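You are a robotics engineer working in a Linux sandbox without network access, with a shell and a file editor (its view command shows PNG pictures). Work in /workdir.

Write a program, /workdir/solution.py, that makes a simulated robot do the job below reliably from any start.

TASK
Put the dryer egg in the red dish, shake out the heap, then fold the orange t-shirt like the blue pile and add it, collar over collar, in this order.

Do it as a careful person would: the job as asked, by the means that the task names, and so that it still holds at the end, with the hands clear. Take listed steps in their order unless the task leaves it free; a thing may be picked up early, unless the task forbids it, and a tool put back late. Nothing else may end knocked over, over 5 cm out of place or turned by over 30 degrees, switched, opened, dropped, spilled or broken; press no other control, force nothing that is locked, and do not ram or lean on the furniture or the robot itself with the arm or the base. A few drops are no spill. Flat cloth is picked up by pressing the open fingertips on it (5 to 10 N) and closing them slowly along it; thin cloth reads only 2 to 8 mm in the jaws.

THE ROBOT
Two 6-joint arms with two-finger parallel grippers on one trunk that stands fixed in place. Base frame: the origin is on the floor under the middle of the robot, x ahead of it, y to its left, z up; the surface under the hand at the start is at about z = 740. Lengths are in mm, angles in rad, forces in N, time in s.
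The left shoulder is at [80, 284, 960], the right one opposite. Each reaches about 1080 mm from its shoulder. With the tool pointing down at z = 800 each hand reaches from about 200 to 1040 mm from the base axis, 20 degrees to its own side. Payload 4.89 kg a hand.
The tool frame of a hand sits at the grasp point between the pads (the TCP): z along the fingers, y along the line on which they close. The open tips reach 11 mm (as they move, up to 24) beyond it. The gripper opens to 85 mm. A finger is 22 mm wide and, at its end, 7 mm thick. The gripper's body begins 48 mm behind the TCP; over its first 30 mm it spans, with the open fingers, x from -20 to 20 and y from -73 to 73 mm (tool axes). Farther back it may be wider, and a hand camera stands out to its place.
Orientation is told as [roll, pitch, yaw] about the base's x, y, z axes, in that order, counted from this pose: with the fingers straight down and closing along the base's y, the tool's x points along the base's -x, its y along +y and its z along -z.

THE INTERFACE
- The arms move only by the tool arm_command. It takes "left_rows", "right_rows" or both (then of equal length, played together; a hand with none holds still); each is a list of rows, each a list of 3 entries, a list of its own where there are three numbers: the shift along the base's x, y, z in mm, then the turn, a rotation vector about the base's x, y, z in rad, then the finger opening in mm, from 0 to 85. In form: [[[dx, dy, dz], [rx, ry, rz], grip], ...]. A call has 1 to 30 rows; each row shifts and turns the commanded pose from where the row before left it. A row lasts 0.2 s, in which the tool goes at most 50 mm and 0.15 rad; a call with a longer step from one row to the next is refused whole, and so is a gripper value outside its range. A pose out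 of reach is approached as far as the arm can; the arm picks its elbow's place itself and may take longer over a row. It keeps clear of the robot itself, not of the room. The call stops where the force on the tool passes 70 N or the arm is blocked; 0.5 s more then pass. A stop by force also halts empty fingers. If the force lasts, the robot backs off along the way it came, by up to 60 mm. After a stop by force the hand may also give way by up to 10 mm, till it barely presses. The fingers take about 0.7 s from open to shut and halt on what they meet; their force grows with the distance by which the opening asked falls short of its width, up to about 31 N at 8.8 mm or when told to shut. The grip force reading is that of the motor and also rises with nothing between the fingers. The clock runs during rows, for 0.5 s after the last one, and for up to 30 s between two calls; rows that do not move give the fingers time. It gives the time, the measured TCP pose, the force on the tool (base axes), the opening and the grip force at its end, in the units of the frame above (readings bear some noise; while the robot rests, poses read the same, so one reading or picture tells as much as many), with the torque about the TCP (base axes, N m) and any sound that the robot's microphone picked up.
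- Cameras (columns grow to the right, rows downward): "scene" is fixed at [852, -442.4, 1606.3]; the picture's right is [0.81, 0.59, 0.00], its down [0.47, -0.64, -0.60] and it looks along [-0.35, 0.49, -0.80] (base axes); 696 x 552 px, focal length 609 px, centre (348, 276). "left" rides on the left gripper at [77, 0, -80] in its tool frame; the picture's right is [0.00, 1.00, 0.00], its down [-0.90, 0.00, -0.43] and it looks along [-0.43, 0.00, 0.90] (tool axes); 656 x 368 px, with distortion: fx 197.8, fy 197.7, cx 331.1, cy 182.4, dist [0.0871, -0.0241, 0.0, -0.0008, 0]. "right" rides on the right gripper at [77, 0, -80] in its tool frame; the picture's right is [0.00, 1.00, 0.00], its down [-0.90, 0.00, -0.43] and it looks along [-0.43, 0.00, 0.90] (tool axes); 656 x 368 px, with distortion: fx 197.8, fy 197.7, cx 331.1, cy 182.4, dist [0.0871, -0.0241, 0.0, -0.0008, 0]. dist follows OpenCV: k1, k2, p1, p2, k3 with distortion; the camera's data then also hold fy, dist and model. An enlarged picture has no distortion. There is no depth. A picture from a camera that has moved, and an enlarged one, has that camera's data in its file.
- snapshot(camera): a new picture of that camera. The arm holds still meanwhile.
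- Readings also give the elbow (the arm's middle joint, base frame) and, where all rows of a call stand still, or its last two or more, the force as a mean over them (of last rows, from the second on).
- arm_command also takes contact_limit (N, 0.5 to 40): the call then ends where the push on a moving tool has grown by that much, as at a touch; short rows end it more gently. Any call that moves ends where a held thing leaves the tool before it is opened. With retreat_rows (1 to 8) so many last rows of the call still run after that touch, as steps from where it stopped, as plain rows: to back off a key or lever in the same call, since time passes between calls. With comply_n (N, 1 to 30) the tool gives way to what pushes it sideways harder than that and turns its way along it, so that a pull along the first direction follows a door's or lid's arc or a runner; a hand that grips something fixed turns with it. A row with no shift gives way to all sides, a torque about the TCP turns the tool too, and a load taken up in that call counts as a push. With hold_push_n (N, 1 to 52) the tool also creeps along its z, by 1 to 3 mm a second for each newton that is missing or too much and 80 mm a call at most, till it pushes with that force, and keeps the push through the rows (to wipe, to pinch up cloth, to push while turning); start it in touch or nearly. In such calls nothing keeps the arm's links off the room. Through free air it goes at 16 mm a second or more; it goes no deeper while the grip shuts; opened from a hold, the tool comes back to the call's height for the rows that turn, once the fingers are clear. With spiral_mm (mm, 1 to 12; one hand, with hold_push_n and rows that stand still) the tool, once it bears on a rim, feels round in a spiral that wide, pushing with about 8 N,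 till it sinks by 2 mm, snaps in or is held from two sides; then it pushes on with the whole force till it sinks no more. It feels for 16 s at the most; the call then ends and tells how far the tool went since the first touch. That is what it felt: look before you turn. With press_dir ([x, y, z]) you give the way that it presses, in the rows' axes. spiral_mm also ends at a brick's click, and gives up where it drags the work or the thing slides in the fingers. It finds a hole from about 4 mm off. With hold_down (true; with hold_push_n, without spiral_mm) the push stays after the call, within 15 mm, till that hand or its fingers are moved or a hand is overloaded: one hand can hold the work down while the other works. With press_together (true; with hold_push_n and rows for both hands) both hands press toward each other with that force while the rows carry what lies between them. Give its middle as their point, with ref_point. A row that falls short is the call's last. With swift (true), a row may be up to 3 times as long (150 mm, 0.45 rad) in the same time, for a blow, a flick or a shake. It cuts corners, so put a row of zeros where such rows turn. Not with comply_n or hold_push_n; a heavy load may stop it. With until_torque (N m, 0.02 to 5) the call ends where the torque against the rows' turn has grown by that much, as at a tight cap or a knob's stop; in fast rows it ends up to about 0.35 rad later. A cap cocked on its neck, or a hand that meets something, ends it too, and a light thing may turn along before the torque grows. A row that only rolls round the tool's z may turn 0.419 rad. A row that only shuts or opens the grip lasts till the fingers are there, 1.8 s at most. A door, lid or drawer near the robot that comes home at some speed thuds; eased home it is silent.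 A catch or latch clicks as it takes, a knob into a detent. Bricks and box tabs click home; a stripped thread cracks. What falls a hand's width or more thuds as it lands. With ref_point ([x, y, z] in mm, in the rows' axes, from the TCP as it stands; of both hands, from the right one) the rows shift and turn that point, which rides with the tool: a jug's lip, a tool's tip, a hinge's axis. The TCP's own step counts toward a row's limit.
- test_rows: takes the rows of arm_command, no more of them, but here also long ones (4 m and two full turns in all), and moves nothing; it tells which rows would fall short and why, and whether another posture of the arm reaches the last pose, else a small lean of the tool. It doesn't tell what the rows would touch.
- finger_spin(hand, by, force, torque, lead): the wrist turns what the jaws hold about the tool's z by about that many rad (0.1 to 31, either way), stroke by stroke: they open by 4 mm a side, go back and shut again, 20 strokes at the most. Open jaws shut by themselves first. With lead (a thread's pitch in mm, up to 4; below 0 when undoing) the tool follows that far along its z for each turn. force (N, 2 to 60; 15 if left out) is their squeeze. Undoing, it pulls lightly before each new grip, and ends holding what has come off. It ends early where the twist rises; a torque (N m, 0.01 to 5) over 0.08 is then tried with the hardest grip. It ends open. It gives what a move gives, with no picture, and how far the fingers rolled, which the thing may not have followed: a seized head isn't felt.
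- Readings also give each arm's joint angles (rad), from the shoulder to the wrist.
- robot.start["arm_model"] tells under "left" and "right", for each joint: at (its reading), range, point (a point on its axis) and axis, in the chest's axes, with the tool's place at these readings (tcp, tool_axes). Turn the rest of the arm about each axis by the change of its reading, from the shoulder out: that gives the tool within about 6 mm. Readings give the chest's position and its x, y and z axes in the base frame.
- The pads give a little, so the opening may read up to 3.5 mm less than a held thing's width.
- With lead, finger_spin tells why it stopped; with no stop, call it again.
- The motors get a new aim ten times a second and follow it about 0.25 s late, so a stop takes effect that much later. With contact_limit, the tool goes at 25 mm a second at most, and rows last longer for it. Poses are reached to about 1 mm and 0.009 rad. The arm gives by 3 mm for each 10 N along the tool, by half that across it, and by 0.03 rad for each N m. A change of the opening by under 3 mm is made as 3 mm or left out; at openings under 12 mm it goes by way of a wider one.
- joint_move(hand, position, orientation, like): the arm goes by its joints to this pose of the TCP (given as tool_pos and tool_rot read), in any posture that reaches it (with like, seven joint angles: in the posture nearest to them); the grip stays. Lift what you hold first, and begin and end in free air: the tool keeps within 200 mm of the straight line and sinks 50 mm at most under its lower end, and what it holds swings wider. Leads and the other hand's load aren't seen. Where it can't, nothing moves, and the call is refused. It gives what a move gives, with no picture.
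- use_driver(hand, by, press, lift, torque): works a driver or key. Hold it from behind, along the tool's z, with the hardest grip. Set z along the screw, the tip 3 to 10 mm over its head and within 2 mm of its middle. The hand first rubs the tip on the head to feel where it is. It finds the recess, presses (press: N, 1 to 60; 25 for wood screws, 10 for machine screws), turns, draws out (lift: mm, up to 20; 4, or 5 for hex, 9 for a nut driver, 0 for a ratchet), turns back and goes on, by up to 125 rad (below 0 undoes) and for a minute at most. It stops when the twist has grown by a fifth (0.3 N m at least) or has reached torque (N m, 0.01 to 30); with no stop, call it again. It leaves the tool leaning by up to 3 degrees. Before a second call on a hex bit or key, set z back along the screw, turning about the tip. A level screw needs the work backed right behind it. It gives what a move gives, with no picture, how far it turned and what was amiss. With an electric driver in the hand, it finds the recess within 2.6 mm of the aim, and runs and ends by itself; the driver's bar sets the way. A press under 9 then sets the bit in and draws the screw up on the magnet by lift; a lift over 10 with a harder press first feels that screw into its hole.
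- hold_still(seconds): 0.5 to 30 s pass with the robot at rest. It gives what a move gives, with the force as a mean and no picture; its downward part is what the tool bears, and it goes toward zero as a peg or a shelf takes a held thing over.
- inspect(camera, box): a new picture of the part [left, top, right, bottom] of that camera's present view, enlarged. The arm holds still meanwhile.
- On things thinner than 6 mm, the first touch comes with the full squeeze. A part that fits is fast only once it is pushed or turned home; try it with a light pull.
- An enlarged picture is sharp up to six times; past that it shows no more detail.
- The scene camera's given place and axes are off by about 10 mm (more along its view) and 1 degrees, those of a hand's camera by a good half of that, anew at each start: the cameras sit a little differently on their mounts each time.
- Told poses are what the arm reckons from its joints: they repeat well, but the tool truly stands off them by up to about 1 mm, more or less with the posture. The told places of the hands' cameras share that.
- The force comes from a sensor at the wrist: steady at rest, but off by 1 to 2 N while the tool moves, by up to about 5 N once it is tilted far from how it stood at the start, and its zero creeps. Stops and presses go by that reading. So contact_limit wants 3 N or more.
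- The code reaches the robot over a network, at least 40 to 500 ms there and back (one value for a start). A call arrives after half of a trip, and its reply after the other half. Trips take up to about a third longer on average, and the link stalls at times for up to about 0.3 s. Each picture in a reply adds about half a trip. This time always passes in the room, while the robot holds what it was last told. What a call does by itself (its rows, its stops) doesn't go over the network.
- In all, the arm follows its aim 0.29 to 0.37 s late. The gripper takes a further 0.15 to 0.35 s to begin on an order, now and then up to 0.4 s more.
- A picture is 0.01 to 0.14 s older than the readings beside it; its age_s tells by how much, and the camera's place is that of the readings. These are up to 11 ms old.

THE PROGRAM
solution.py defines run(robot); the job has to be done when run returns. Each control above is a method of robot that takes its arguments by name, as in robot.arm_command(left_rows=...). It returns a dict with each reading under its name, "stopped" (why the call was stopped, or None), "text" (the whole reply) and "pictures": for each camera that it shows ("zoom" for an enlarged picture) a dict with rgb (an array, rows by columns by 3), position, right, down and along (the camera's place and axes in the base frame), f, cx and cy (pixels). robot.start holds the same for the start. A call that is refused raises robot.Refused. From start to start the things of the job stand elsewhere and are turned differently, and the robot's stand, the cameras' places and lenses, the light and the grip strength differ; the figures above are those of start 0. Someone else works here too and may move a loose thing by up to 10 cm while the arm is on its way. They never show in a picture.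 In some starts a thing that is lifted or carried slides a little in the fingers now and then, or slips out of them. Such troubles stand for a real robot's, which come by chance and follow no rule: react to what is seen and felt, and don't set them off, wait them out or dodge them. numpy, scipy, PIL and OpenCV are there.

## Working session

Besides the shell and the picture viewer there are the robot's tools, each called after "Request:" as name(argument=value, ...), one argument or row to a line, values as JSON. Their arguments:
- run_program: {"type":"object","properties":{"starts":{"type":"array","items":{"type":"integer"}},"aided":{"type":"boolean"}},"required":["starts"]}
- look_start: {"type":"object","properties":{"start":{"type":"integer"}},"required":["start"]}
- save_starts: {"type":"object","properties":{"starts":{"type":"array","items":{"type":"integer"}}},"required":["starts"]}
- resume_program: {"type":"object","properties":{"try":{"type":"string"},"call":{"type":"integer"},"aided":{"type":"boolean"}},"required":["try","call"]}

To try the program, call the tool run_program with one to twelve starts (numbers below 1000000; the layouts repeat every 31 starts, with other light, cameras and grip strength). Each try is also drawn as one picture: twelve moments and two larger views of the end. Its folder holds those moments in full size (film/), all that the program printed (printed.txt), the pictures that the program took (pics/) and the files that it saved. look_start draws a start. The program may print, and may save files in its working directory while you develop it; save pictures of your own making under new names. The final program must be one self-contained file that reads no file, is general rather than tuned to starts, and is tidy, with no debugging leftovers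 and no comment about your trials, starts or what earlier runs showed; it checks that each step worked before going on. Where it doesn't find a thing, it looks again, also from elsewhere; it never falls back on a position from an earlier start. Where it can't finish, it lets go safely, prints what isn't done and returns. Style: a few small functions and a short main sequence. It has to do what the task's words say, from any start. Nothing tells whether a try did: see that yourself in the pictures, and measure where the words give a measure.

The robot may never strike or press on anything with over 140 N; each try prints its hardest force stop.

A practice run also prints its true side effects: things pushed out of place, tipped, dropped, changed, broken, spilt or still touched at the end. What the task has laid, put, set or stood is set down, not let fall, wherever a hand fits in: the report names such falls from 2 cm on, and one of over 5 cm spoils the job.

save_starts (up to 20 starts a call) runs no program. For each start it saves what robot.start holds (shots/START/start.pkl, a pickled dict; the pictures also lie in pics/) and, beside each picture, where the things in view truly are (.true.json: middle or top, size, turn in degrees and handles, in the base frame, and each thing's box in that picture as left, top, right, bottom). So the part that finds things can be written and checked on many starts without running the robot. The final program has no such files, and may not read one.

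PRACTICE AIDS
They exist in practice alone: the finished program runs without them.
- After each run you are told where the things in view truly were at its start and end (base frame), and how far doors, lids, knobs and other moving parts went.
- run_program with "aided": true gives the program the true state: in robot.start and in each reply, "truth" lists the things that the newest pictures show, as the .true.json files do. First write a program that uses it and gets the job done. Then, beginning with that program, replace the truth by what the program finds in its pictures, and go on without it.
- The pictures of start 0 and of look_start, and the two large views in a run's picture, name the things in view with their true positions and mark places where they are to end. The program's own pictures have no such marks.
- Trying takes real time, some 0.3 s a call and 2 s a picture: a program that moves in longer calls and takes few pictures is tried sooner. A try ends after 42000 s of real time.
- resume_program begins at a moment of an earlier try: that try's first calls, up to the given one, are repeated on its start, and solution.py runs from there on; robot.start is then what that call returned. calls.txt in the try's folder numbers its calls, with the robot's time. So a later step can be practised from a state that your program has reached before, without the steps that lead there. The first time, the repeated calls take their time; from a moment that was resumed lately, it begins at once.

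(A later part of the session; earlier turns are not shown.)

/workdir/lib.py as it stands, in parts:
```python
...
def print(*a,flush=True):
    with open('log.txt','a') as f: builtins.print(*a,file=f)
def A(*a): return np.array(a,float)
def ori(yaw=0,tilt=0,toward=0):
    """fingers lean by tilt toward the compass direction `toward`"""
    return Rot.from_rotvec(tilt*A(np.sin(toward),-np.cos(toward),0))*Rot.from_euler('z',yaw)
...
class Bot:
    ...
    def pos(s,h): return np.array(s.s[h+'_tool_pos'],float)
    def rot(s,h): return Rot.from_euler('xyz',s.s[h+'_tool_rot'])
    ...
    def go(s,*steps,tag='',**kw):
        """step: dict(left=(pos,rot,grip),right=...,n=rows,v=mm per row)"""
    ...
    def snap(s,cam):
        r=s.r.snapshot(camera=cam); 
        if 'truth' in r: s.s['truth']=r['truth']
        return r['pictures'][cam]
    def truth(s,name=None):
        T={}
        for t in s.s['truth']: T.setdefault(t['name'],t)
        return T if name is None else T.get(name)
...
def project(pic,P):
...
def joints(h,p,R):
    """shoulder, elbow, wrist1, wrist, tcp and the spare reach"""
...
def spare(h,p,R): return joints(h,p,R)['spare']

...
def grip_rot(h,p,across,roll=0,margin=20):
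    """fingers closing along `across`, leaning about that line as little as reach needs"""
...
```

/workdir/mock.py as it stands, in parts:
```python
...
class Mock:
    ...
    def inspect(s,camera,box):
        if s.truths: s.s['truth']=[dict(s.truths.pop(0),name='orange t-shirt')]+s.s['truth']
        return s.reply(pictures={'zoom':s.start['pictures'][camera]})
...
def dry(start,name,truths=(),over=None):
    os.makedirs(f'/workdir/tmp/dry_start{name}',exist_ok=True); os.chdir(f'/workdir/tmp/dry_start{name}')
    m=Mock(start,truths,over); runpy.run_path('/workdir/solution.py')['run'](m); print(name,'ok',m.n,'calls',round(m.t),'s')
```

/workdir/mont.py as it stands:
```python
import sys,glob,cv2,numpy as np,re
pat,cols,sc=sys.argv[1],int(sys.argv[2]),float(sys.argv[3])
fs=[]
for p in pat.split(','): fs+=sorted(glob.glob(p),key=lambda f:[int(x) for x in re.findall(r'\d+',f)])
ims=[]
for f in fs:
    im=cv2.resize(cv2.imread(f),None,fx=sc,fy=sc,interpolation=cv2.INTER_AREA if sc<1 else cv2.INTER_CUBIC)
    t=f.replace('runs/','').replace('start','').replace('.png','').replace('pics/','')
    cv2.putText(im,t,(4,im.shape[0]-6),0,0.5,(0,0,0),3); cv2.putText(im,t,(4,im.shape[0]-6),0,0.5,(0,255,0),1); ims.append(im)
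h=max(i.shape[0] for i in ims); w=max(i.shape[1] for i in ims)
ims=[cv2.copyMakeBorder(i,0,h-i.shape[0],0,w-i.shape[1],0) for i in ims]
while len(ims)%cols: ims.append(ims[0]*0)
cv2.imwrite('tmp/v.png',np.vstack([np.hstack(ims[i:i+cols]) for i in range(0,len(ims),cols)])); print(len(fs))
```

```bash
cd /workdir; cat solution.py; cat runs/011_start167/log.txt | head -50; ls runs/011_start167 runs/010_start43
```

```text
import sys,os; sys.path.insert(0,'/workdir')
from lib import *
from lib import print
def run(robot):
    V=(int(os.getcwd().split('start')[-1])-12)//31
    print('variant',V)
    b=Bot(robot)
    def pinch(W,above=60,**tg):
        b.go({h:(on_table(p,R,W,above),R,W) for h,(p,R) in tg.items()},{h:(on_table(p,R,W,12),) for h,(p,R) in tg.items()},{h:(on_table(p,R,W),) for h,(p,R) in tg.items()},tag='down')
        b.go({h:(on_table(p,R,0,-0.5),None,0) for h,(p,R) in tg.items()},tag='close')
    def release(hands=('left','right'),W=45):
        b.go({h:(None,None,W) for h in hands},{h:(b.pos(h)+Z(70),) for h in hands},tag='release')
    def view(n,c=(640,120)):
        look(b,'left',c,n,other=dict(right=(A(500,-300,1000),ori(),85))); return b.shirt()
    sh=b.shirt(); SB,SA=np.array(sh['own_corners'][2:])
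    u=(SA-SB)[:2]; ang=np.arctan2(u[1],u[0]); u=A(*u,0)/np.linalg.norm(u)
    a=A(*SA[:2],0)+A(-12,-12,0); bb=A(*SB[:2],0)+A(8,0,0)
    b.go(dict(right=(A(560,100,1000),ori(ang),40)))
    pinch(40,140,left=(a,ori(ang-np.pi)),right=(bb,ori(ang)))
    y=120
    def both(x,z,hw,t=0,yl=-H,yr=H,**k): return dict(left=(A(x,y+hw,z),ori(yl,t)),right=(A(x,y-hw,z),ori(yr,t)),**k)
    b.go(dict(left=(a+u*40+Z(900),),right=(bb-u*40+Z(900),)),both(560,1120,222),tag='lift')
    b.go(both(560,1120,290,v=10),contact_limit=3,tag='stretch')
    hw=(b.pos('left')[1]-b.pos('right')[1])/2
    b.go(both(800,1060,hw),both(780,1010,hw),both(590,830,hw),both(550,790,hw),both(520,767,hw-8,n=2),tag='lay'); release(); sh=view('a')
    L,R=np.array(sh['own_corners'][:2]); L,R=(L,R) if L[1]>R[1] else (R,L)
    pinch(44,left=(L+A(-4,-15,0),ori(-H)),right=(R+A(-4,15,0),ori(H))); k=np.linalg.norm(L-R)/2-15
    xf=510; y=(L[1]+R[1])/2
    rad,top,swift={0:(275,110,0),1:(300,110,0),2:(330,100,0),3:(275,135,0),4:(290,120,1),5:(310,125,0)}[V]
    arc=lambda d,r=rad:both(xf+r*np.cos(np.radians(d)),765+r*np.sin(np.radians(d)),k)
    b.go(arc(25,275),arc(55,275),arc(85,(275+rad)/2),arc(top),dict(n=1),swift=bool(swift),tag='tip'); b.snap('scene'); b.shirt()
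    b.go(arc(85),arc(55,300),arc(30,315),both(xf+315,790,k),both(xf+335,765,k,n=2),tag='back')
    release(); sh=view('b')
    def frame(sh):
        L,R=np.array(sh['own_corners'][:2]); o=(L+R)/2; v=unit((np.array(sh['neck'])-o)*A(1,1,0)); o=o*A(1,1,0)-5*v
        return o,A(v[1],-v[0],0),v
    o,U,Vv=frame(sh)
    S=np.array(sh['own_corners'][2:])*A(1,1,0)
    def fold(h,sg,ue,vv,W=36,ins=8,up=4):
        P=lambda uu:o+U*sg*uu+Vv*vv
        R=grip_rot(h,P(ue)+Z(760),U); pinch(W,**{h:(P(ue-ins),R)})
        d=ue-20-95
        R2=grip_rot(h,P(95-d)+Z(790),U)
        b.go({h:(on_table(P(95+d*0.7),R,0,d*0.6),)},{h:(on_table(P(95),R2,0,d*0.8),R2)},{h:(on_table(P(95-d*0.7),R2,0,d*0.5+up),)},{h:(on_table(P(95-d+5),R2,0,up),),'n':2},tag='fold')
        release((h,),30)
    for h,sg in(('left',1),('right',-1)):
        s=max(S,key=lambda p:(p-o)@U*sg); us=(s-o)@U*sg; vs=(s-o)@Vv
        ue,vv=(us+8,vs-8) if us>205 else (198,320)
        print('sleeve',h,us,vs)
        if h=='right': b.go(dict(left=(A(600,450,950),ori(),85)))
        jobs=[(ue,vv),(161,25)]
        for j in (jobs if V%2==0 else jobs[::-1]): fold(h,sg,*j); b.snap('scene')
        if h=='left': view('c')
    view('d')
variant 5
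   shirt {'centre': [550.0, 349.0, 770.0], 'corners': [[601.0, 233.0, 742.0], [650.0, 380.0, 741.0], [467.0, 443.0, 759.0], [459.0, 344.0, 814.0]], 'top_z': 840.0, 'own_corners': [[516.0, 344.0, 748.0], [540.0, 332.0, 741.0], [591.0, 254.0, 741.0], [541.0, 452.0, 742.0]], 'lies_open': 0.21, 'neck': [596.0, 358.0, 742.0]}
[3.3 s | 3]  L [ 581.3  366.9 1044.5] w85.3 F[ 0.5 -0.2 -0.3] R [559.4 101.  999.4] w40.3 F[-0.4 -0.1  0.2] 
[6.9 s | 17] down L [529.3 440.2 764.8] w40.3 F[-0.1 -0.5  6. ] R [599.7 254.1 766. ] w40.7 F[-0.5 -0.2  5.6] 
[8.7 s | 71] close L [529.1 439.7 766.3] w4.0 F[0.6 0.  8.3] R [598.1 254.2 767.3] w5.2 F[-1.7  0.4  9.5] 
[11.9 s | 148] lift L [ 559.9  341.7 1116.4] w3.6 F[-0.8 -0.2 -1.8] R [ 560.3 -102.8 1115.3] w0.0 F[-0.1  0.9  0.1] stopped in row 11 (right hand): the held thing left the tool; the commanded pose is now the measured one
[15.4 s | 217] stretch L [ 559.9  409.8 1119.3] w3.6 F[ 0.7 -1.2 -1.7] R [ 560.2 -170.1 1119.7] w0.0 F[0.4 0.2 0.1] 
[19.8 s | 307] lay L [521.8 402.8 771.8] w3.6 F[ 4.1  1.1 10.3] R [ 520.  -162.5  767.2] w0.0 F[ 0.4 -0.1  0.3] 
[23.3 s | 378] release L [519.9 402.  837.8] w44.7 F[-0.3  0.6 -1. ] R [ 520.1 -162.5  837.1] w45.1 F[ 0.2 -0.1  0.2] 
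[26.4 s | 382] look a L [ 599.6  120.2 1140. ] w84.8 F[ 0.4  0.2 -0.8] R [ 499.8 -300.  1000. ] w85.3 F[ 0.5 -0.1  0.2] 
   shirt {'centre': [647.0, 381.0, 763.0], 'corners': [[612.0, 301.0, 743.0], [762.0, 316.0, 745.0], [714.0, 489.0, 742.0], [512.0, 414.0, 756.0]], 'top_z': 816.0, 'own_corners': [[662.0, 439.0, 748.0], [588.0, 369.0, 741.0], [696.0, 346.0, 742.0], [526.0, 411.0, 754.0]], 'lies_open': 0.23, 'neck': [700.0, 440.0, 786.0]}
[30.1 s | 386] down L [650.3 384.9 864.2] w44.7 F[-0.7 -0.2 -0.8] R [571.6 287.6 847.8] w44.7 F[-0.1 -0.1  0. ]  right hand out of reach, approached as far as the arm can: row 13 (row 13: the arm would meet the other arm; short by 6.0 mm and 0.017 rad)
[31.8 s | 394] close L [653.  397.8 830.9] w0.0 F[ 0.4  0.  -0.1] R [572.8 291.2 844.4] w0.0 F[0.2 0.1 0.7]  right hand out of reach, approached as far as the arm can: row 1 (row 1: the arm would meet the other arm; short by 37.0 mm and 0.0 rad)
[33.1 s | 395] tip L [695.8 414.6 851.6] w0.0 F[-0.5  0.2 -0.5] R [616.3 308.6 852.5] w0.0 F[ 0.  -0.2  0.1]  right hand out of reach, approached as far as the arm can: row 2 (row 2: joint 3 at its end (1 is at the shoulder); short by 34.0 mm and 0.035 rad)
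   shirt {'centre': [647.0, 381.0, 763.0], 'corners': [[612.0, 301.0, 743.0], [762.0, 316.0, 745.0], [714.0, 489.0, 742.0], [512.0, 414.0, 756.0]], 'top_z': 816.0, 'own_corners': [[662.0, 439.0, 748.0], [588.0, 369.0, 741.0], [696.0, 346.0, 742.0], [526.0, 411.0, 754.0]], 'lies_open': 0.23, 'neck': [700.0, 440.0, 786.0]}
[34.2 s | 398] back L [669.  418.7 888.3] w0.0 F[ 0.   0.2 -0.8] R [608.  311.9 870.8] w0.0 F[-0.2  0.   0.4]  right hand out of reach, approached as far as the arm can: row 1 (row 1: joint 3 at its end (1 is at the shoulder); short by 21.0 mm and 0.017 rad)
[36.0 s | 399] release L [669.1 418.5 923.3] w44.7 F[-0.2 -0.4 -0.5] R [607.4 310.2 883.9] w44.7 F[0.4 0.1 0.1]  right hand out of reach, approached as far as the arm can: row 2 (row 2: joint 3 at its end (1 is at the shoulder); short by 22.0 mm and 0.0 rad)
[40.5 s | 403] look b L [ 600.2  120.2 1140.3] w84.8 F[ 0.7 -0.1 -1.2] R [ 499.3 -298.6  999.3] w84.8 F[0.1 0.7 0.4] 
   shirt {'centre': [647.0, 381.0, 763.0], 'corners': [[612.0, 301.0, 743.0], [762.0, 316.0, 745.0], [714.0, 489.0, 742.0], [512.0, 414.0, 756.0]], 'top_z': 816.0, 'own_corners': [[662.0, 439.0, 748.0], [588.0, 369.0, 741.0], [696.0, 346.0, 742.0], [526.0, 411.0, 754.0]], 'lies_open': 0.23, 'neck': [700.0, 440.0, 786.0]}
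sleeve left 83.01224313167867 43.90973516033073
[44.4 s | 430] down L [709.4 274.4 763.6] w35.9 F[ 0.1 -0.3 -0.7] R [ 500.1 -298.7  999.3] w84.8 F[0.3 0.  0.1] 
[45.9 s | 442] close L [709.5 274.2 764.5] w0.0 F[ 0.4 -0.7 -0.9] R [ 500.1 -298.7  999.3] w84.8 F[-0.1  0.4  0.3] 
[47.7 s | 471] fold L [666.2 363.8 772.1] w0.0 F[ 1.  -3.   7.8] R [ 499.9 -299.   999.4] w84.8 F[0.2 0.2 0.2] 
[50.9 s | 540] release L [666.  364.  838.6] w30.0 F[ 0.2 -0.5 -1.2] R [ 500.  -298.9  999.3] w84.8 F[0.  0.5 0.6] 
[53.6 s | 550] down L [998.  372.3 764.8] w35.9 F[ 0.6  0.1 -0.6] R [ 500.  -299.   999.4] w84.8 F[0.2 0.3 0.5] 
[55.2 s | 552] close L [998.  372.4 765.8] w0.0 F[ 0.5 -0.4 -0.4] R [ 499.9 -299.   999.4] w84.8 F[0.3 0.3 0.1] 
[57.5 s | 554] fold L [915.5 525.  769.2] w0.0 F[ 0.7  0.  -0.1] R [ 500.  -298.9  999.4] w84.8 F[0.2 0.5 0.2] 
[59.5 s | 556] release L [915.5 525.1 838.3] w30.0 F[ 0.2  0.4 -1.8] R [ 500.  -298.9  999.3] w84.8 F[-0.1  0.5  0.1] 
[63.3 s | 560] look c L [ 599.4  119.3 1139.7] w84.8 F[ 1.   0.5 -0.8] R [ 499.5 -299.8 1000.3] w84.8 F[0.  0.1 0.3] 
   shirt {'centre': [636.0, 405.0, 762.0], 'corners': [[605.0, 319.0, 743.0], [756.0, 337.0, 750.0], [701.0, 511.0, 742.0], [500.0, 429.0, 755.0]], 'top_z': 812.0, 'own_corners': [[652.0, 458.0, 747.0], [578.0, 386.0, 741.0], [690.0, 362.0, 741.0], [514.0, 426.0, 753.0]], 'lies_open': 0.23, 'neck': [688.0, 467.0, 783.0]}
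sleeve right 49.15103709317024 -81.22166521626565
[65.8 s | 563]  L [600.2 449.8 950.3] w84.8 F[-0.2  0.  -0.5] R [ 499.6 -299.7 1000.5] w84.8 F[0.4 0.5 0. ] 
[70.2 s | 567] down L [600.2 449.8 950.4] w84.8 F[-0.2 -0.1 -0.5] R [561.3 490.8 836.1] w36.3 F[ 2.  -0.4  3.1]  right hand out of reach, approached as far as the arm can: row 17 (row 17: joint 3 at its end (1 is at the shoulder); short by 8.0 mm and 0.0 rad)
[71.8 s | 568] close L [600.3 449.7 950.3] w84.8 F[-0.5  0.2 -0.7] R [561.3 490.9 833.4] w0.0 F[ 2.6 -0.5  2.6]  right hand out of reach, approached as far as the arm can: row 1 (row 1: joint 3 at its end (1 is at the shoulder); short by 43.0 mm and 0.0 rad)
[72.8 s | 569] fold L [600.3 449.7 950.3] w84.8 F[-0.5  0.  -0.6] R [561.1 490.8 832.5] w0.0 F[ 2.5 -0.5  2.6]  right hand out of reach, approached as far as the arm can: row 1 (row 1: joint 3 at its end (1 is at the shoulder); short by 26.0 mm and 0.0 rad)
[74.7 s | 571] release L [600.3 449.6 950.3] w84.8 F[-0.7  0.  -0.6] R [561.1 491.2 901.6] w30.0 F[ 2.7 -0.1  2.1] 
[76.5 s | 573] down L [600.3 449.7 950.3] w84.8 F[-0.5  0.3 -0.8] R [562.  491.2 902.1] w35.9 F[ 2.3 -0.6  2.1]  right hand out of reach, approached as far as the arm can: row 1 (row 1: joint 3 at its end (1 is at the shoulder); short by 48.0 mm and 0.0 rad)
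[78.2 s | 575] close L [600.3 449.6 950.3] w84.8 F[-0.5  0.5 -0.4] R [562.7 491.1 901. ] w0.0 F[2.2 0.3 2.6]  right hand out of reach, approached as far as the arm can: row 1 (row 1: joint 3 at its end (1 is at the shoulder); short by 44.0 mm and 0.0 rad)
[79.1 s | 576] fold L [600.3 449.7 950.3] w84.8 F[-0.4  0.2 -0.4] R [563.8 490.8 900.2] w0.0 F[ 2.4 -0.3  2.4]  right hand out of reach, approached as far as the arm can: row 1 (row 1: joint 3 at its end (1 is at the shoulder); short by 47.0 mm and 0.0 rad)
[81.3 s | 578] release L [599.5 450.1 960.7] w84.8 F[-6.4 -3.2 24.4] R [566.  488.3 930.4] w30.0 F[  8.6   2.8 -23.4]  right hand out of reach, approached as far as the arm can: row 3 (row 3: joint 3 at its end (1 is at the shoulder); short by 24.0 mm and 0.0 rad)
[85.8 s | 583] look d L [ 600.7  119.6 1128.9] w84.8 F[-0.4  0.  -0.3] R [ 496.8 -299.7 1017.1] w85.3 F[-0.1  0.   0.2] 
   shirt {'centre': [636.0, 405.0, 762.0], 'corners': [[605.0, 319.0, 743.0], [756.0, 337.0, 750.0], [701.0, 511.0, 742.0], [500.0, 429.0, 755.0]], 'top_z': 812.0, 'own_corners': [[652.0, 458.0, 747.0], [578.0, 386.0, 741.0], [690.0, 362.0, 741.0], [514.0, 426.0, 753.0]], 'lies_open': 0.23, 'neck': [688.0, 467.0, 783.0]}
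runs/010_start43:
calls.txt
film
film.png
log.txt
pics
printed.txt
solution.py
top_a.png
top_b.png

runs/011_start167:
calls.txt
film
film.png
log.txt
pics
printed.txt
solution.py
top_a.png
top_b.png
top_c.png
top_d.png
```

```bash
cd /workdir; python mont.py 'runs/010_start43/top_a.png,runs/010_start43/top_b.png,runs/011_start12/top_d.png' 3 0.9; cat runs/010_start43/calls.txt | cut -c1-120; cat runs/010_start43/log.txt | cut -c1-400
```

```text
3
1 3.3 s arm_command
2 6.8 s arm_command
3 8.7 s arm_command
4 11.6 s arm_command
5 13.1 s arm_command
6 13.1 s snapshot
7 17.5 s arm_command
8 20.3 s arm_command
9 23.2 s arm_command
10 23.2 s inspect
11 26.6 s arm_command
12 28.2 s arm_command
13 31.5 s arm_command
14 31.6 s snapshot
15 35.7 s arm_command
16 38.5 s arm_command
17 41.5 s arm_command
18 41.6 s inspect
variant 1
   shirt {'centre': [550.0, 349.0, 770.0], 'corners': [[601.0, 233.0, 742.0], [650.0, 380.0, 741.0], [467.0, 443.0, 759.0], [459.0, 344.0, 814.0]], 'top_z': 840.0, 'own_corners': [[516.0, 344.0, 748.0], [540.0, 332.0, 741.0], [591.0, 254.0, 741.0], [541.0, 452.0, 742.0]], 'lies_open': 0.21, 'neck': [596.0, 358.0, 742.0]}
[3.3 s | 3]  L [ 487.8  276.  1102.8] w85.1 F[-0.5  0.1  0.1] R [559.7 100.6 999.5] w40.0 F[ 0.2  0.3 -0.2] 
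[6.8 s | 27] down L [529.2 439.9 765.2] w40.3 F[-1.3  0.3  7.4] R [599.2 253.7 765.8] w40.3 F[0.  0.4 4.5] 
[8.7 s | 89] close3 L [529.7 440.6 766.7] w5.8 F[-0.7 -0.6 13.9] R [598.1 254.1 767.1] w3.8 F[-1.9  0.5  9.6] 
[11.6 s | 173] lift L [ 559.2  341.  1114.7] w3.5 F[-0.1 -0.5 -0.5] R [ 560.6 -103.1 1115.3] w3.5 F[ 0.2  2.2 -0.5] 
[13.1 s | 205] stretch L [ 559.3  352.8 1116.5] w3.5 F[-0.2 -2.7 -0.4] R [ 560.  -113.2 1115.4] w3.5 F[ 0.2  3.  -0.4] stopped in row 3 (left hand): the force on the tool changed by as much as was asked; the commanded pose now lies on the row's line, as far along as the tool got
   shirt {'centre': [558.0, 99.0, 1017.0], 'corners': [[562.0, -132.0, 1097.0], [562.0, -132.0, 1097.0], [559.0, 367.0, 1098.0], [558.0, 368.0, 1098.0]], 'top_z': 1113.0, 'own_corners': [[554.0, 227.0, 818.0], [548.0, -63.0, 847.0], [564.0, -112.0, 1070.0], [560.0, 358.0, 1095.0]], 'lies_open': 0.13, 'neck': [575.0, 118.0, 994.0]}
[17.5 s | 309] lay L [490.6 344.7 768.3] w3.5 F[ 1.  -0.5  3.7] R [ 490.8 -105.5  768. ] w3.5 F[1.3 0.7 1.9] 
[20.3 s | 366] release L [489.2 345.  836.7] w44.8 F[-0.6  0.2 -0.9] R [ 490.8 -105.5  837.4] w44.8 F[ 0.3  0.  -0.7] 
[23.2 s | 369] look a L [ 600.6  119.2 1130.7] w84.8 F[-0.6  0.4 -0.9] R [ 499.3 -300.7 1000.9] w84.8 F[ 0.6  0.9 -0.5] 
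   shirt {'centre': [571.0, 101.0, 745.0], 'corners': [[737.0, -73.0, 748.0], [765.0, 240.0, 742.0], [495.0, 358.0, 748.0], [472.0, -100.0, 749.0]], 'top_z': 763.0, 'own_corners': [[765.0, 240.0, 742.0], [737.0, -73.0, 748.0], [528.0, -111.0, 753.0], [504.0, 352.0, 750.0]], 'lies_open': 0.67, 'neck': [604.0, 119.0, 746.0]}
[26.6 s | 380] down L [762.2 225.5 764.3] w45.1 F[-0.6  0.5  5.4] R [732.7 -56.7 764. ] w44.8 F[-0.3  1.2  4.2] 
[28.2 s | 410] close3 L [761.1 224.7 766.8] w3.5 F[-2.6  0.8  9.7] R [733.5 -57.5 766. ] w2.6 F[-1.   0.4  7.4] 
[31.5 s | 467] lift2 L [ 498.4  262.1 1220.2] w3.5 F[-0.2  0.3 -0.4] R [ 499.   -23.1 1221.1] w2.6 F[ 0.3  0.3 -0.5] 
   shirt {'centre': [490.0, 113.0, 986.0], 'corners': [[468.0, -65.0, 851.0], [531.0, -85.0, 869.0], [525.0, 276.0, 877.0], [453.0, 290.0, 843.0]], 'top_z': 1217.0, 'own_corners': [[500.0, 277.0, 1200.0], [500.0, -41.0, 1200.0], [526.0, -76.0, 860.0], [517.0, 273.0, 848.0]], 'lies_open': 0.15, 'neck': [471.0, 116.0, 790.0]}
[35.7 s | 529] lay2 L [850.5 261.6 766.9] w3.5 F[-2.2  0.3  5.9] R [849.4 -22.1 766.3] w2.6 F[-0.8  0.2  3.9] 
[38.5 s | 567] release L [849.9 261.6 834.7] w45.1 F[ 0.   0.5 -0.6] R [849.8 -22.1 834.9] w44.8 F[0.4 0.7 0.2] 
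[41.5 s | 570] look b L [ 600.4  119.5 1129.9] w85.1 F[0.2 0.2 0.1] R [ 500.  -301.  1000.1] w85.1 F[0.3 0.3 0. ] 
   shirt {'centre': [641.0, 113.0, 744.0], 'corners': [[496.0, -61.0, 749.0], [858.0, -38.0, 748.0], [861.0, 275.0, 742.0], [497.0, 296.0, 754.0]], 'top_z': 764.0, 'own_corners': [[861.0, 275.0, 742.0], [850.0, -38.0, 742.0], [558.0, -53.0, 741.0], [549.0, 257.0, 741.0]], 'lies_open': 0.93, 'neck': [442.0, 115.0, 742.0]}
```

View /workdir/tmp/v.png

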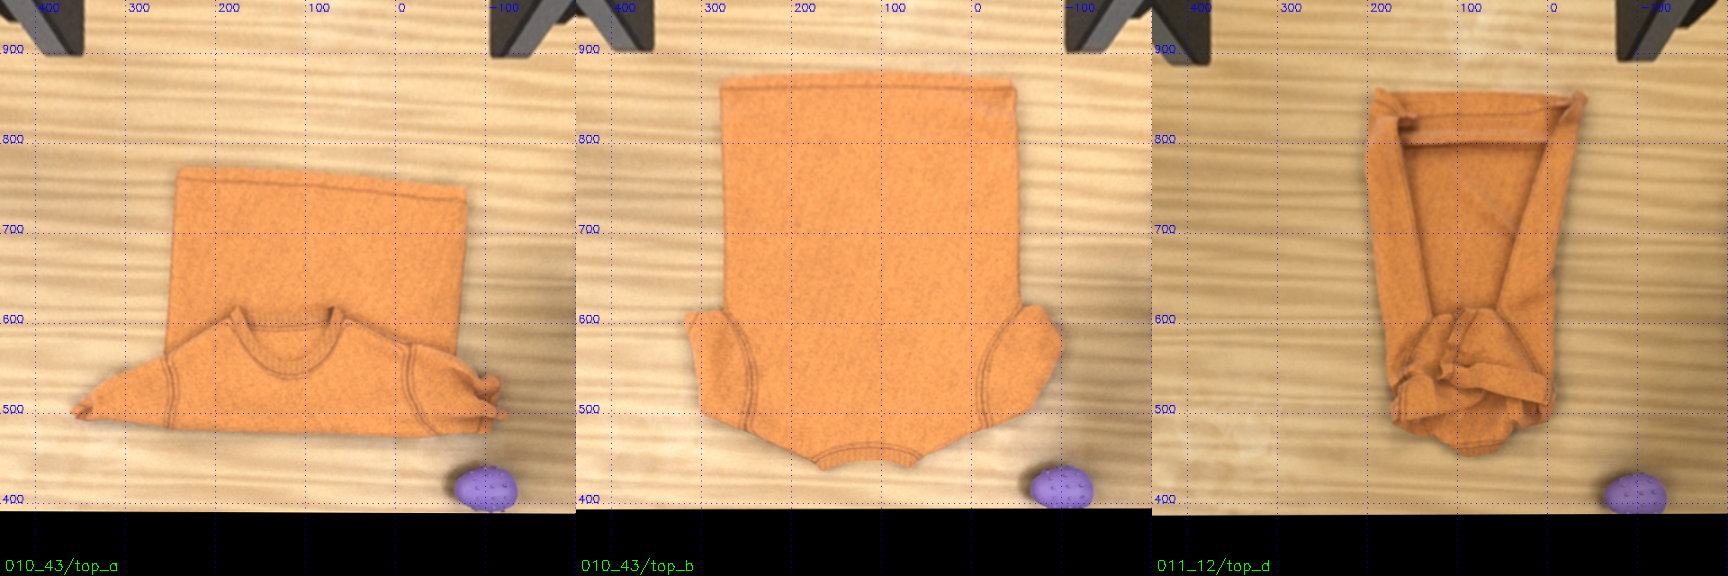

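View /workdir/start0/pics/000_scene.png

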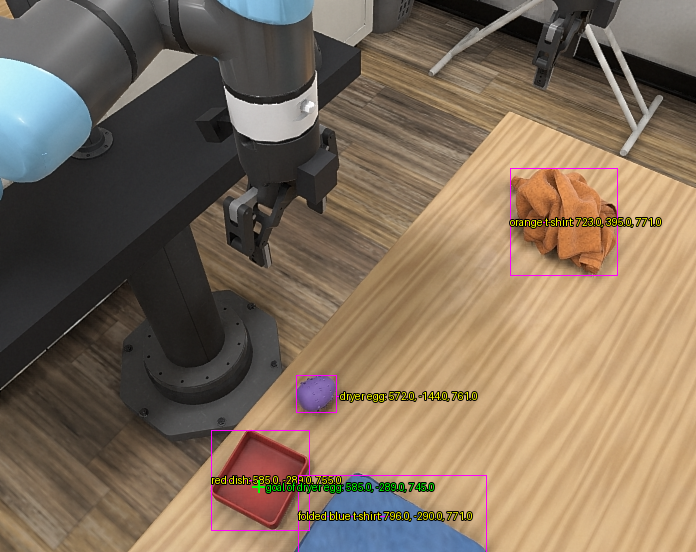

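```bash
cd /workdir; cat >> lib.py <<'EOF'

def skeleton(h,p,R):
    j=joints(h,p,R); xt=R.apply([-1,0,0.]); zt=R.apply([0,0,-1.]); yt=R.apply([0,1,0.]); p=np.asarray(p,float); n=j['n']
    F=j['W1']-127*n
    segs=[(j['B']+131*n,j['E']+131*n,58),(j['E'],F,48),(F,j['W1'],45),(j['W1'],j['W'],45),(j['W']-50*zt,p-100*zt,45),(p-65*zt-45*yt,p-65*zt+45*yt,28),(p-90*zt,p-90*zt+77*xt,25),(p,p-60*zt,20)]
    return segs
def gap(a,b):
    t=np.linspace(0,1,12)[:,None]; best=(1e9,)
    for i,(p,q,r) in enumerate(a):
        for k,(s,u,w) in enumerate(b):
            d=np.linalg.norm((p+(q-p)*t)[:,None]-(s+(u-s)*t)[None],axis=2).min()-r-w
            best=min(best,(round(d),i,k))
    return best
EOF
cat > tmp/g.py <<'EOF'
import sys; sys.path.insert(0,'/workdir')
from lib import *
import builtins; print=builtins.print
j=joints('left',A(633.5,369.3,1053.3),ori()); print(j)
for x0 in(500,650,750):
  for y0 in(-100,0,100,200):
    out=[]
    for sg in(1,-1):
        own,oth=('left','right')[::sg]
        w=[]
        for f,z,t in((1,0,0),(0,70,0.3),(-1,5,0.6)):
            ph=A(x0+200,y0+sg*(95+f*60),765+z*0.6); ps=A(x0-110,y0+sg*(95+f*100),765+z)
            Rh=grip_rot(own,ph,A(0,sg,0),roll=t); Rs=grip_rot(oth,ps,A(0,sg,0),roll=t)
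            w.append((gap(skeleton(own,ph,Rh),skeleton(oth,ps,Rs)),round(spare(own,ph,Rh)),round(spare(oth,ps,Rs))))
        out.append(w)
    print(x0,y0,*out)
EOF
python tmp/g.py
```

```text
{'E': array([ 136.9,  424.3, 1378. ]), 'W1': array([ 516. ,  480.3, 1295.3]), 'W2': array([ 534.6,  354.7, 1295.3]), 'W': array([ 633.5,  369.3, 1295.3]), 'n': array([-0.1,  1. ,  0. ]), 'B': array([ 60., 420., 960.]), 'spare': np.float64(247.82718016043805)}
500 -100 [((56, 1, 4), 191, 318), ((106, 1, 3), 111, 447), ((153, 1, 4), 27, 566)] [((27, 1, 4), 268, 139), ((66, 1, 4), 218, 286), ((131, 1, 4), 158, 426)]
500 0 [((40, 1, 4), 235, 230), ((89, 1, 3), 169, 370), ((144, 1, 4), 96, 503)] [((40, 1, 4), 235, 230), ((89, 1, 3), 169, 370), ((144, 1, 4), 96, 503)]
500 100 [((27, 1, 4), 268, 139), ((66, 1, 4), 218, 286), ((131, 1, 4), 158, 426)] [((56, 1, 4), 191, 318), ((106, 1, 3), 111, 447), ((153, 1, 4), 27, 566)]
500 200 [((23, 1, 4), 286, 47), ((40, 1, 4), 255, 198), ((117, 1, 3), 211, 341)] [((73, 1, 4), 136, 401), ((121, 1, 4), 45, 513), ((90, 1, 4), 21, 604)]
650 -100 [((19, 1, 4), 56, 224), ((56, 1, 4), 21, 332), ((27, 1, 4), 27, 423)] [((-21, 1, 4), 120, 65), ((38, 1, 3), 79, 196), ((100, 1, 4), 29, 316)]
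650 0 [((-4, 1, 4), 93, 147), ((58, 1, 4), 38, 269), ((81, 1, 4), 21, 377)] [((-4, 1, 4), 93, 147), ((58, 1, 4), 38, 269), ((81, 1, 4), 21, 377)]
650 100 [((-21, 1, 4), 120, 65), ((38, 1, 3), 79, 196), ((100, 1, 4), 29, 316)] [((19, 1, 4), 56, 224), ((56, 1, 4), 21, 332), ((27, 1, 4), 27, 423)]
650 200 [((48, 1, 4), 134, 23), ((11, 1, 4), 109, 118), ((88, 1, 4), 73, 246)] [((34, 1, 4), 30, 295), ((17, 1, 4), 28, 384), ((-21, 1, 5), -2, 449)]
750 -100 [((-22, 1, 3), 27, 151), ((-18, 1, 4), 20, 248), ((-33, 1, 5), -15, 325)] [((-43, 1, 4), 20, 20), ((0, 1, 4), 20, 126), ((21, 1, 4), 27, 234)]
750 0 [((-31, 1, 4), 20, 81), ((-2, 1, 4), 25, 191), ((-21, 1, 5), 24, 286)] [((-31, 1, 4), 20, 81), ((-2, 1, 4), 25, 191), ((-21, 1, 5), 24, 286)]
750 100 [((-43, 1, 4), 20, 20), ((0, 1, 4), 20, 126), ((21, 1, 4), 27, 234)] [((-22, 1, 3), 27, 151), ((-18, 1, 4), 20, 248), ((-33, 1, 5), -15, 325)]
750 200 [((63, 1, 4), 33, -1), ((-15, 1, 4), 24, 54), ((35, 1, 4), 26, 172)] [((-34, 1, 4), 25, 215), ((-41, 1, 5), -8, 293), ((-28, 1, 5), -76, 347)]
```

```bash
cd /workdir; cat > solution.py <<'EOF'
import sys,os,pickle; sys.path.insert(0,'/workdir')
from lib import *
from lib import print
def run(robot):
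    b=Bot(robot); out=[]
    for t in(-0.25,0.3):
        b.go(dict(left=(A(500,300,1180),ori(0,t),85),right=(A(500,-330,1180),ori(0,t),85)))
        out+=[b.snap('left'),b.snap('right')]
    out.append(b.snap('scene'))
    T=b.truth(); egg=np.array(T['dryer egg']['centre'] if 'centre' in T['dryer egg'] else T['dryer egg']['middle'])
    b.go(dict(left=(A(450,520,1100),ori(),85)))
    cal=[]
    for yaw,h,dx,dy in((-1.2,330,0,0),(-1.2,110,0,0),(0.3,330,0,130),(1.8,110,0,0),(1.8,330,0,0),(0.3,330,0,-130)):
        R=ori(yaw); p=A(*egg[:2],740+h)+R.apply([dx+20,dy,0])
        b.go(dict(right=(p,R,85)))
        pic=b.snap('right'); u,v=project(pic,egg); s=int(198*70/(h+60))
        z=b.r.inspect(camera='right',box=[int(max(0,u-s)),int(max(0,v-s)),int(u+s),int(v+s)])['pictures']['zoom']
        cal.append((pic,z,b.pos('right'),b.rot('right').as_matrix()))
    pickle.dump(dict(survey=out,cal=cal,truth=T),open('data.pkl','wb'))
EOF
python -c "
import json
for t in json.load(open('shots/0/pics/000_scene.true.json'))['things']: print(t)
"; python -c "
import mock
mock.dry(0,0); mock.dry(1,1); mock.dry(3,3)"
```

```text
{'name': 'dryer egg', 'centre': [572.0, -144.0, 761.0], 'size': [46.0, 46.0, 59.0], 'yaw': 155.0, 'tilt': 97, 'foot_top_z': [726.0, 797.0], 'box': [296, 375, 336, 412]}
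{'name': 'egg dish', 'top': [585.0, -289.0, 745.0], 'size': [94.0, 94.0], 'yaw': -80.0}
{'name': 'orange t-shirt', 'centre': [723.0, 395.0, 771.0], 'corners': [[646.0, 347.0, 814.0], [823.0, 316.0, 742.0], [797.0, 470.0, 741.0], [606.0, 438.0, 759.0]], 'top_z': 841.0, 'own_corners': [[697.0, 374.0, 748.0], [723.0, 375.0, 741.0], [805.0, 330.0, 741.0], [667.0, 481.0, 742.0]], 'lies_open': 0.21, 'neck': [760.0, 424.0, 742.0], 'box': [510, 168, 617, 275]}
{'name': 'red dish', 'centre': [585.0, -289.0, 755.0], 'size': [100.0, 100.0, 30.0], 'yaw': -80.0, 'tilt': 0, 'foot_top_z': [740.0, 770.0], 'box': [211, 430, 309, 530]}
{'name': 'folded blue t-shirt', 'centre': [796.0, -290.0, 771.0], 'size': [189.0, 229.0, 21.0], 'yaw': -88.0, 'tilt': 0, 'foot_top_z': [761.0, 782.0], 'box': [298, 475, 486, 552]}
0 ok 9 calls 20 s
1 ok 9 calls 20 s
3 ok 9 calls 22 s
```

```bash
cd /workdir; cat > solution.py <<'EOF'
import sys,os,pickle; sys.path.insert(0,'/workdir')
from lib import *
from lib import print
def run(robot):
    b=Bot(robot); out=[]; T=b.truth()
    for t in(-0.25,0.3):
        b.go(dict(left=(A(500,300,1180),ori(0,t),85),right=(A(500,-330,1180),ori(0,t),85)))
        for h in('left','right'): out.append(b.snap(h)); T.update(b.truth())
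    out.append(b.snap('scene')); T.update(b.truth())
    egg=np.array(T['dryer egg']['centre'])
    b.go(dict(left=(A(450,520,1100),ori(),85)))
    cal=[]
    for yaw,h,dx,dy in((-1.2,330,0,0),(-1.2,110,0,0),(0.3,330,0,130),(1.8,110,0,0),(1.8,330,0,0),(0.3,330,0,-130)):
        R=ori(yaw); p=A(*egg[:2],740+h)+R.apply([dx+20,dy,0])
        b.go(dict(right=(p,R,85)))
        pic=b.snap('right'); u,v=project(pic,egg); s=int(198*70/(h+60))
        z=b.r.inspect(camera='right',box=[int(max(0,u-s)),int(max(0,v-s)),int(u+s),int(min(368,v+s))])['pictures']['zoom']
        cal.append((pic,z,b.pos('right'),b.rot('right').as_matrix()))
    pickle.dump(dict(survey=out,cal=cal,truth=T),open('data.pkl','wb'))
EOF
```

```text
(no output)
```

Request:
run_program(
  starts=[1,2,3,4,5,6,7,8],
  aided=true,
)

```text
start 1: the program ran to its end; ended at 27 s after 26 calls; force stops 0; side effects: none; picture: runs/012_start1/film.png
truly, at the start (base frame, mm): dryer egg middle [747.0, -166.0, 761.0], turned -124.0 degrees; egg dish top [891.0, -288.0, 745.0], turned -38.0 degrees; orange t-shirt middle [533.0, 276.0, 771.0], its own corners (two of the hem, then the upper outer ends) [[523.0, 244.0, 748.0], [543.0, 261.0, 741.0], [637.0, 271.0, 741.0], [437.0, 315.0, 742.0]], the middle of its top edge [545.0, 322.0, 742.0], 22% lying open; red dish middle [891.0, -288.0, 755.0], turned -38.0 degrees
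truly, at the end (base frame, mm): dryer egg middle [747.0, -166.0, 761.0], turned -124.0 degrees; egg dish top [891.0, -288.0, 745.0], turned -38.0 degrees; orange t-shirt middle [533.0, 276.0, 771.0], its own corners (two of the hem, then the upper outer ends) [[523.0, 244.0, 748.0], [543.0, 261.0, 741.0], [637.0, 271.0, 741.0], [437.0, 315.0, 742.0]], the middle of its top edge [545.0, 322.0, 742.0], 22% lying open; red dish middle [891.0, -288.0, 755.0], turned -38.0 degrees; folded blue t-shirt middle [1077.0, -143.0, 771.0], turned -53.0 degrees; folded blue t-shirt middle [1077.0, -147.0, 750.0], turned -55.0 degrees

start 2: the program ran to its end; ended at 25 s after 26 calls; force stops 0; side effects: none; picture: runs/012_start2/film.png
truly, at the start (base frame, mm): dryer egg middle [475.0, -164.0, 761.0], turned 154.0 degrees; egg dish top [445.0, -354.0, 745.0], turned -97.0 degrees; orange t-shirt middle [584.0, 329.0, 770.0], its own corners (two of the hem, then the upper outer ends) [[550.0, 329.0, 748.0], [572.0, 314.0, 741.0], [610.0, 228.0, 741.0], [593.0, 433.0, 742.0]], the middle of its top edge [631.0, 331.0, 742.0], 21% lying open; red dish middle [445.0, -354.0, 755.0], turned -97.0 degrees; folded blue t-shirt middle [666.0, -384.0, 771.0], turned -81.0 degrees; folded blue t-shirt middle [666.0, -375.0, 750.0], turned -83.0 degrees
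truly, at the end (base frame, mm): dryer egg middle [475.0, -164.0, 761.0], turned 154.0 degrees; egg dish top [445.0, -354.0, 745.0], turned -97.0 degrees; orange t-shirt middle [584.0, 329.0, 770.0], its own corners (two of the hem, then the upper outer ends) [[550.0, 329.0, 748.0], [572.0, 314.0, 741.0], [610.0, 228.0, 741.0], [593.0, 433.0, 742.0]], the middle of its top edge [631.0, 331.0, 742.0], 21% lying open; red dish middle [445.0, -354.0, 755.0], turned -97.0 degrees; folded blue t-shirt middle [666.0, -384.0, 771.0], turned -81.0 degrees; folded blue t-shirt middle [666.0, -375.0, 750.0], turned -83.0 degrees

start 3: the program ran to its end; ended at 29 s after 26 calls; force stops 0; side effects: none; picture: runs/012_start3/film.png
truly, at the start (base frame, mm): dryer egg middle [341.0, -550.0, 761.0], turned 143.0 degrees; egg dish top [319.0, -754.0, 745.0], turned -91.0 degrees; orange t-shirt middle [510.0, -157.0, 771.0], its own corners (two of the hem, then the upper outer ends) [[482.0, -176.0, 748.0], [508.0, -177.0, 741.0], [586.0, -229.0, 741.0], [462.0, -66.0, 742.0]], the middle of its top edge [549.0, -131.0, 742.0], 21% lying open; red dish middle [319.0, -754.0, 755.0], turned -91.0 degrees
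truly, at the end (base frame, mm): dryer egg middle [341.0, -550.0, 761.0], turned 143.0 degrees; egg dish top [319.0, -754.0, 745.0], turned -91.0 degrees; orange t-shirt middle [510.0, -157.0, 771.0], its own corners (two of the hem, then the upper outer ends) [[482.0, -176.0, 748.0], [508.0, -177.0, 741.0], [586.0, -229.0, 741.0], [462.0, -66.0, 742.0]], the middle of its top edge [549.0, -131.0, 742.0], 21% lying open; red dish middle [319.0, -754.0, 755.0], turned -91.0 degrees; folded blue t-shirt middle [551.0, -780.0, 771.0], turned -92.0 degrees; folded blue t-shirt middle [549.0, -779.0, 750.0], turned -95.0 degrees

start 4: the program ran to its end; ended at 26 s after 26 calls; force stops 0; side effects: none; picture: runs/012_start4/film.png
truly, at the start (base frame, mm): dryer egg middle [304.0, -554.0, 761.0], turned 175.0 degrees; egg dish top [281.0, -708.0, 745.0], turned -93.0 degrees; orange t-shirt middle [483.0, -93.0, 770.0], its own corners (two of the hem, then the upper outer ends) [[451.0, -105.0, 748.0], [477.0, -112.0, 741.0], [542.0, -179.0, 741.0], [454.0, 6.0, 742.0]], the middle of its top edge [526.0, -76.0, 742.0], 22% lying open; red dish middle [281.0, -708.0, 755.0], turned -93.0 degrees
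truly, at the end (base frame, mm): dryer egg middle [304.0, -554.0, 761.0], turned 175.0 degrees; egg dish top [281.0, -708.0, 745.0], turned -93.0 degrees; orange t-shirt middle [483.0, -93.0, 770.0], its own corners (two of the hem, then the upper outer ends) [[451.0, -105.0, 748.0], [477.0, -112.0, 741.0], [542.0, -179.0, 741.0], [454.0, 6.0, 742.0]], the middle of its top edge [526.0, -76.0, 742.0], 22% lying open; red dish middle [281.0, -708.0, 755.0], turned -93.0 degrees; folded blue t-shirt middle [521.0, -727.0, 771.0], turned -109.0 degrees; folded blue t-shirt middle [519.0, -721.0, 750.0], turned -112.0 degrees

start 5: the program ran to its end; ended at 29 s after 26 calls; force stops 0; side effects: none; picture: runs/012_start5/film.png
truly, at the start (base frame, mm): dryer egg middle [609.0, -81.0, 761.0], turned 166.0 degrees; egg dish top [583.0, -245.0, 745.0], turned -79.0 degrees; orange t-shirt middle [683.0, 394.0, 771.0], its own corners (two of the hem, then the upper outer ends) [[654.0, 378.0, 748.0], [680.0, 375.0, 741.0], [755.0, 319.0, 741.0], [640.0, 489.0, 742.0]], the middle of its top edge [724.0, 418.0, 742.0], 21% lying open; red dish middle [583.0, -245.0, 755.0], turned -79.0 degrees; folded blue t-shirt middle [797.0, -241.0, 771.0], turned -90.0 degrees; folded blue t-shirt middle [795.0, -239.0, 750.0], turned -92.0 degrees
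truly, at the end (base frame, mm): dryer egg middle [609.0, -81.0, 761.0], turned 166.0 degrees; egg dish top [583.0, -245.0, 745.0], turned -79.0 degrees; orange t-shirt middle [683.0, 394.0, 771.0], its own corners (two of the hem, then the upper outer ends) [[654.0, 378.0, 748.0], [680.0, 375.0, 741.0], [755.0, 319.0, 741.0], [640.0, 489.0, 742.0]], the middle of its top edge [724.0, 418.0, 742.0], 21% lying open; folded blue t-shirt middle [797.0, -241.0, 771.0], turned -90.0 degrees; red dish middle [583.0, -245.0, 755.0], turned -79.0 degrees; folded blue t-shirt middle [795.0, -239.0, 750.0], turned -92.0 degrees

start 6: the program ran to its end; ended at 27 s after 26 calls; force stops 0; side effects: none; picture: runs/012_start6/film.png
truly, at the start (base frame, mm): dryer egg middle [611.0, -150.0, 761.0], turned -177.0 degrees; egg dish top [585.0, -338.0, 745.0], turned -80.0 degrees; orange t-shirt middle [802.0, 353.0, 770.0], its own corners (two of the hem, then the upper outer ends) [[768.0, 348.0, 748.0], [792.0, 336.0, 741.0], [842.0, 257.0, 741.0], [794.0, 456.0, 742.0]], the middle of its top edge [848.0, 361.0, 742.0], 21% lying open; folded blue t-shirt middle [819.0, -314.0, 771.0], turned -101.0 degrees; folded blue t-shirt middle [818.0, -314.0, 750.0], turned -103.0 degrees; red dish middle [585.0, -338.0, 755.0], turned -80.0 degrees
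truly, at the end (base frame, mm): dryer egg middle [611.0, -150.0, 761.0], turned -177.0 degrees; egg dish top [585.0, -338.0, 745.0], turned -80.0 degrees; orange t-shirt middle [802.0, 353.0, 770.0], its own corners (two of the hem, then the upper outer ends) [[768.0, 348.0, 748.0], [792.0, 336.0, 741.0], [842.0, 257.0, 741.0], [794.0, 456.0, 742.0]], the middle of its top edge [848.0, 361.0, 742.0], 21% lying open; folded blue t-shirt middle [819.0, -314.0, 771.0], turned -101.0 degrees; red dish middle [585.0, -338.0, 755.0], turned -80.0 degrees; folded blue t-shirt middle [818.0, -314.0, 750.0], turned -103.0 degrees

start 7: the program ran to its end; ended at 23 s after 26 calls; force stops 0; side effects: none; picture: runs/012_start7/film.png
truly, at the start (base frame, mm): dryer egg middle [480.0, 7.0, 761.0], turned 177.0 degrees; egg dish top [435.0, -191.0, 745.0], turned -89.0 degrees; orange t-shirt middle [646.0, 492.0, 770.0], its own corners (two of the hem, then the upper outer ends) [[613.0, 484.0, 748.0], [638.0, 475.0, 741.0], [696.0, 401.0, 741.0], [628.0, 594.0, 742.0]], the middle of its top edge [691.0, 505.0, 742.0], 21% lying open; folded blue t-shirt middle [644.0, -194.0, 771.0], turned -90.0 degrees; folded blue t-shirt middle [642.0, -192.0, 750.0], turned -93.0 degrees; red dish middle [435.0, -191.0, 755.0], turned -89.0 degrees
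truly, at the end (base frame, mm): dryer egg middle [480.0, 7.0, 761.0], turned 177.0 degrees; egg dish top [435.0, -191.0, 745.0], turned -89.0 degrees; orange t-shirt middle [646.0, 492.0, 770.0], its own corners (two of the hem, then the upper outer ends) [[613.0, 484.0, 748.0], [638.0, 475.0, 741.0], [696.0, 401.0, 741.0], [628.0, 594.0, 742.0]], the middle of its top edge [691.0, 505.0, 742.0], 21% lying open; folded blue t-shirt middle [644.0, -194.0, 771.0], turned -90.0 degrees; folded blue t-shirt middle [642.0, -192.0, 750.0], turned -93.0 degrees; red dish middle [435.0, -191.0, 755.0], turned -89.0 degrees

start 8: the program ran to its end; ended at 28 s after 26 calls; force stops 0; side effects: none; picture: runs/012_start8/film.png
truly, at the start (base frame, mm): dryer egg middle [589.0, -144.0, 761.0], turned -167.0 degrees; egg dish top [600.0, -318.0, 745.0], turned -91.0 degrees; orange t-shirt middle [712.0, 365.0, 771.0], its own corners (two of the hem, then the upper outer ends) [[682.0, 350.0, 748.0], [708.0, 347.0, 741.0], [781.0, 287.0, 741.0], [673.0, 461.0, 742.0]], the middle of its top edge [753.0, 388.0, 742.0], 22% lying open; red dish middle [600.0, -318.0, 755.0], turned -91.0 degrees; folded blue t-shirt middle [822.0, -296.0, 771.0], turned -109.0 degrees; folded blue t-shirt middle [820.0, -291.0, 750.0], turned -111.0 degrees
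truly, at the end (base frame, mm): dryer egg middle [589.0, -144.0, 761.0], turned -167.0 degrees; egg dish top [600.0, -318.0, 745.0], turned -91.0 degrees; orange t-shirt middle [712.0, 365.0, 771.0], its own corners (two of the hem, then the upper outer ends) [[682.0, 350.0, 748.0], [708.0, 347.0, 741.0], [781.0, 287.0, 741.0], [673.0, 461.0, 742.0]], the middle of its top edge [753.0, 388.0, 742.0], 22% lying open; red dish middle [600.0, -318.0, 755.0], turned -91.0 degrees; folded blue t-shirt middle [822.0, -296.0, 771.0], turned -109.0 degrees; folded blue t-shirt middle [820.0, -291.0, 750.0], turned -111.0 degrees
```

```bash
cd /workdir; python - <<'EOF'
import pickle,cv2,numpy as np
rows=[]
for s in(1,2,3,6):
    d=pickle.load(open(f'runs/012_start{s}/data.pkl','rb'))
    rows.append(np.hstack([cv2.resize(p['rgb'],None,fx=0.7,fy=0.7,interpolation=cv2.INTER_AREA) for p in d['survey'][:4]]))
cv2.imwrite('tmp/v.png',np.vstack(rows)[...,::-1]); print(d['survey'][0].keys(), d['cal'][0][1].keys(), d['cal'][0][1]['rgb'].shape)
EOF
```

```text
dict_keys(['position', 'right', 'down', 'along', 'f', 'cx', 'cy', 'fy', 'dist', 'model', 'age_s', 'rgb']) dict_keys(['position', 'right', 'down', 'along', 'f', 'cx', 'cy', 'age_s', 'rgb']) (373, 656, 3)
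```

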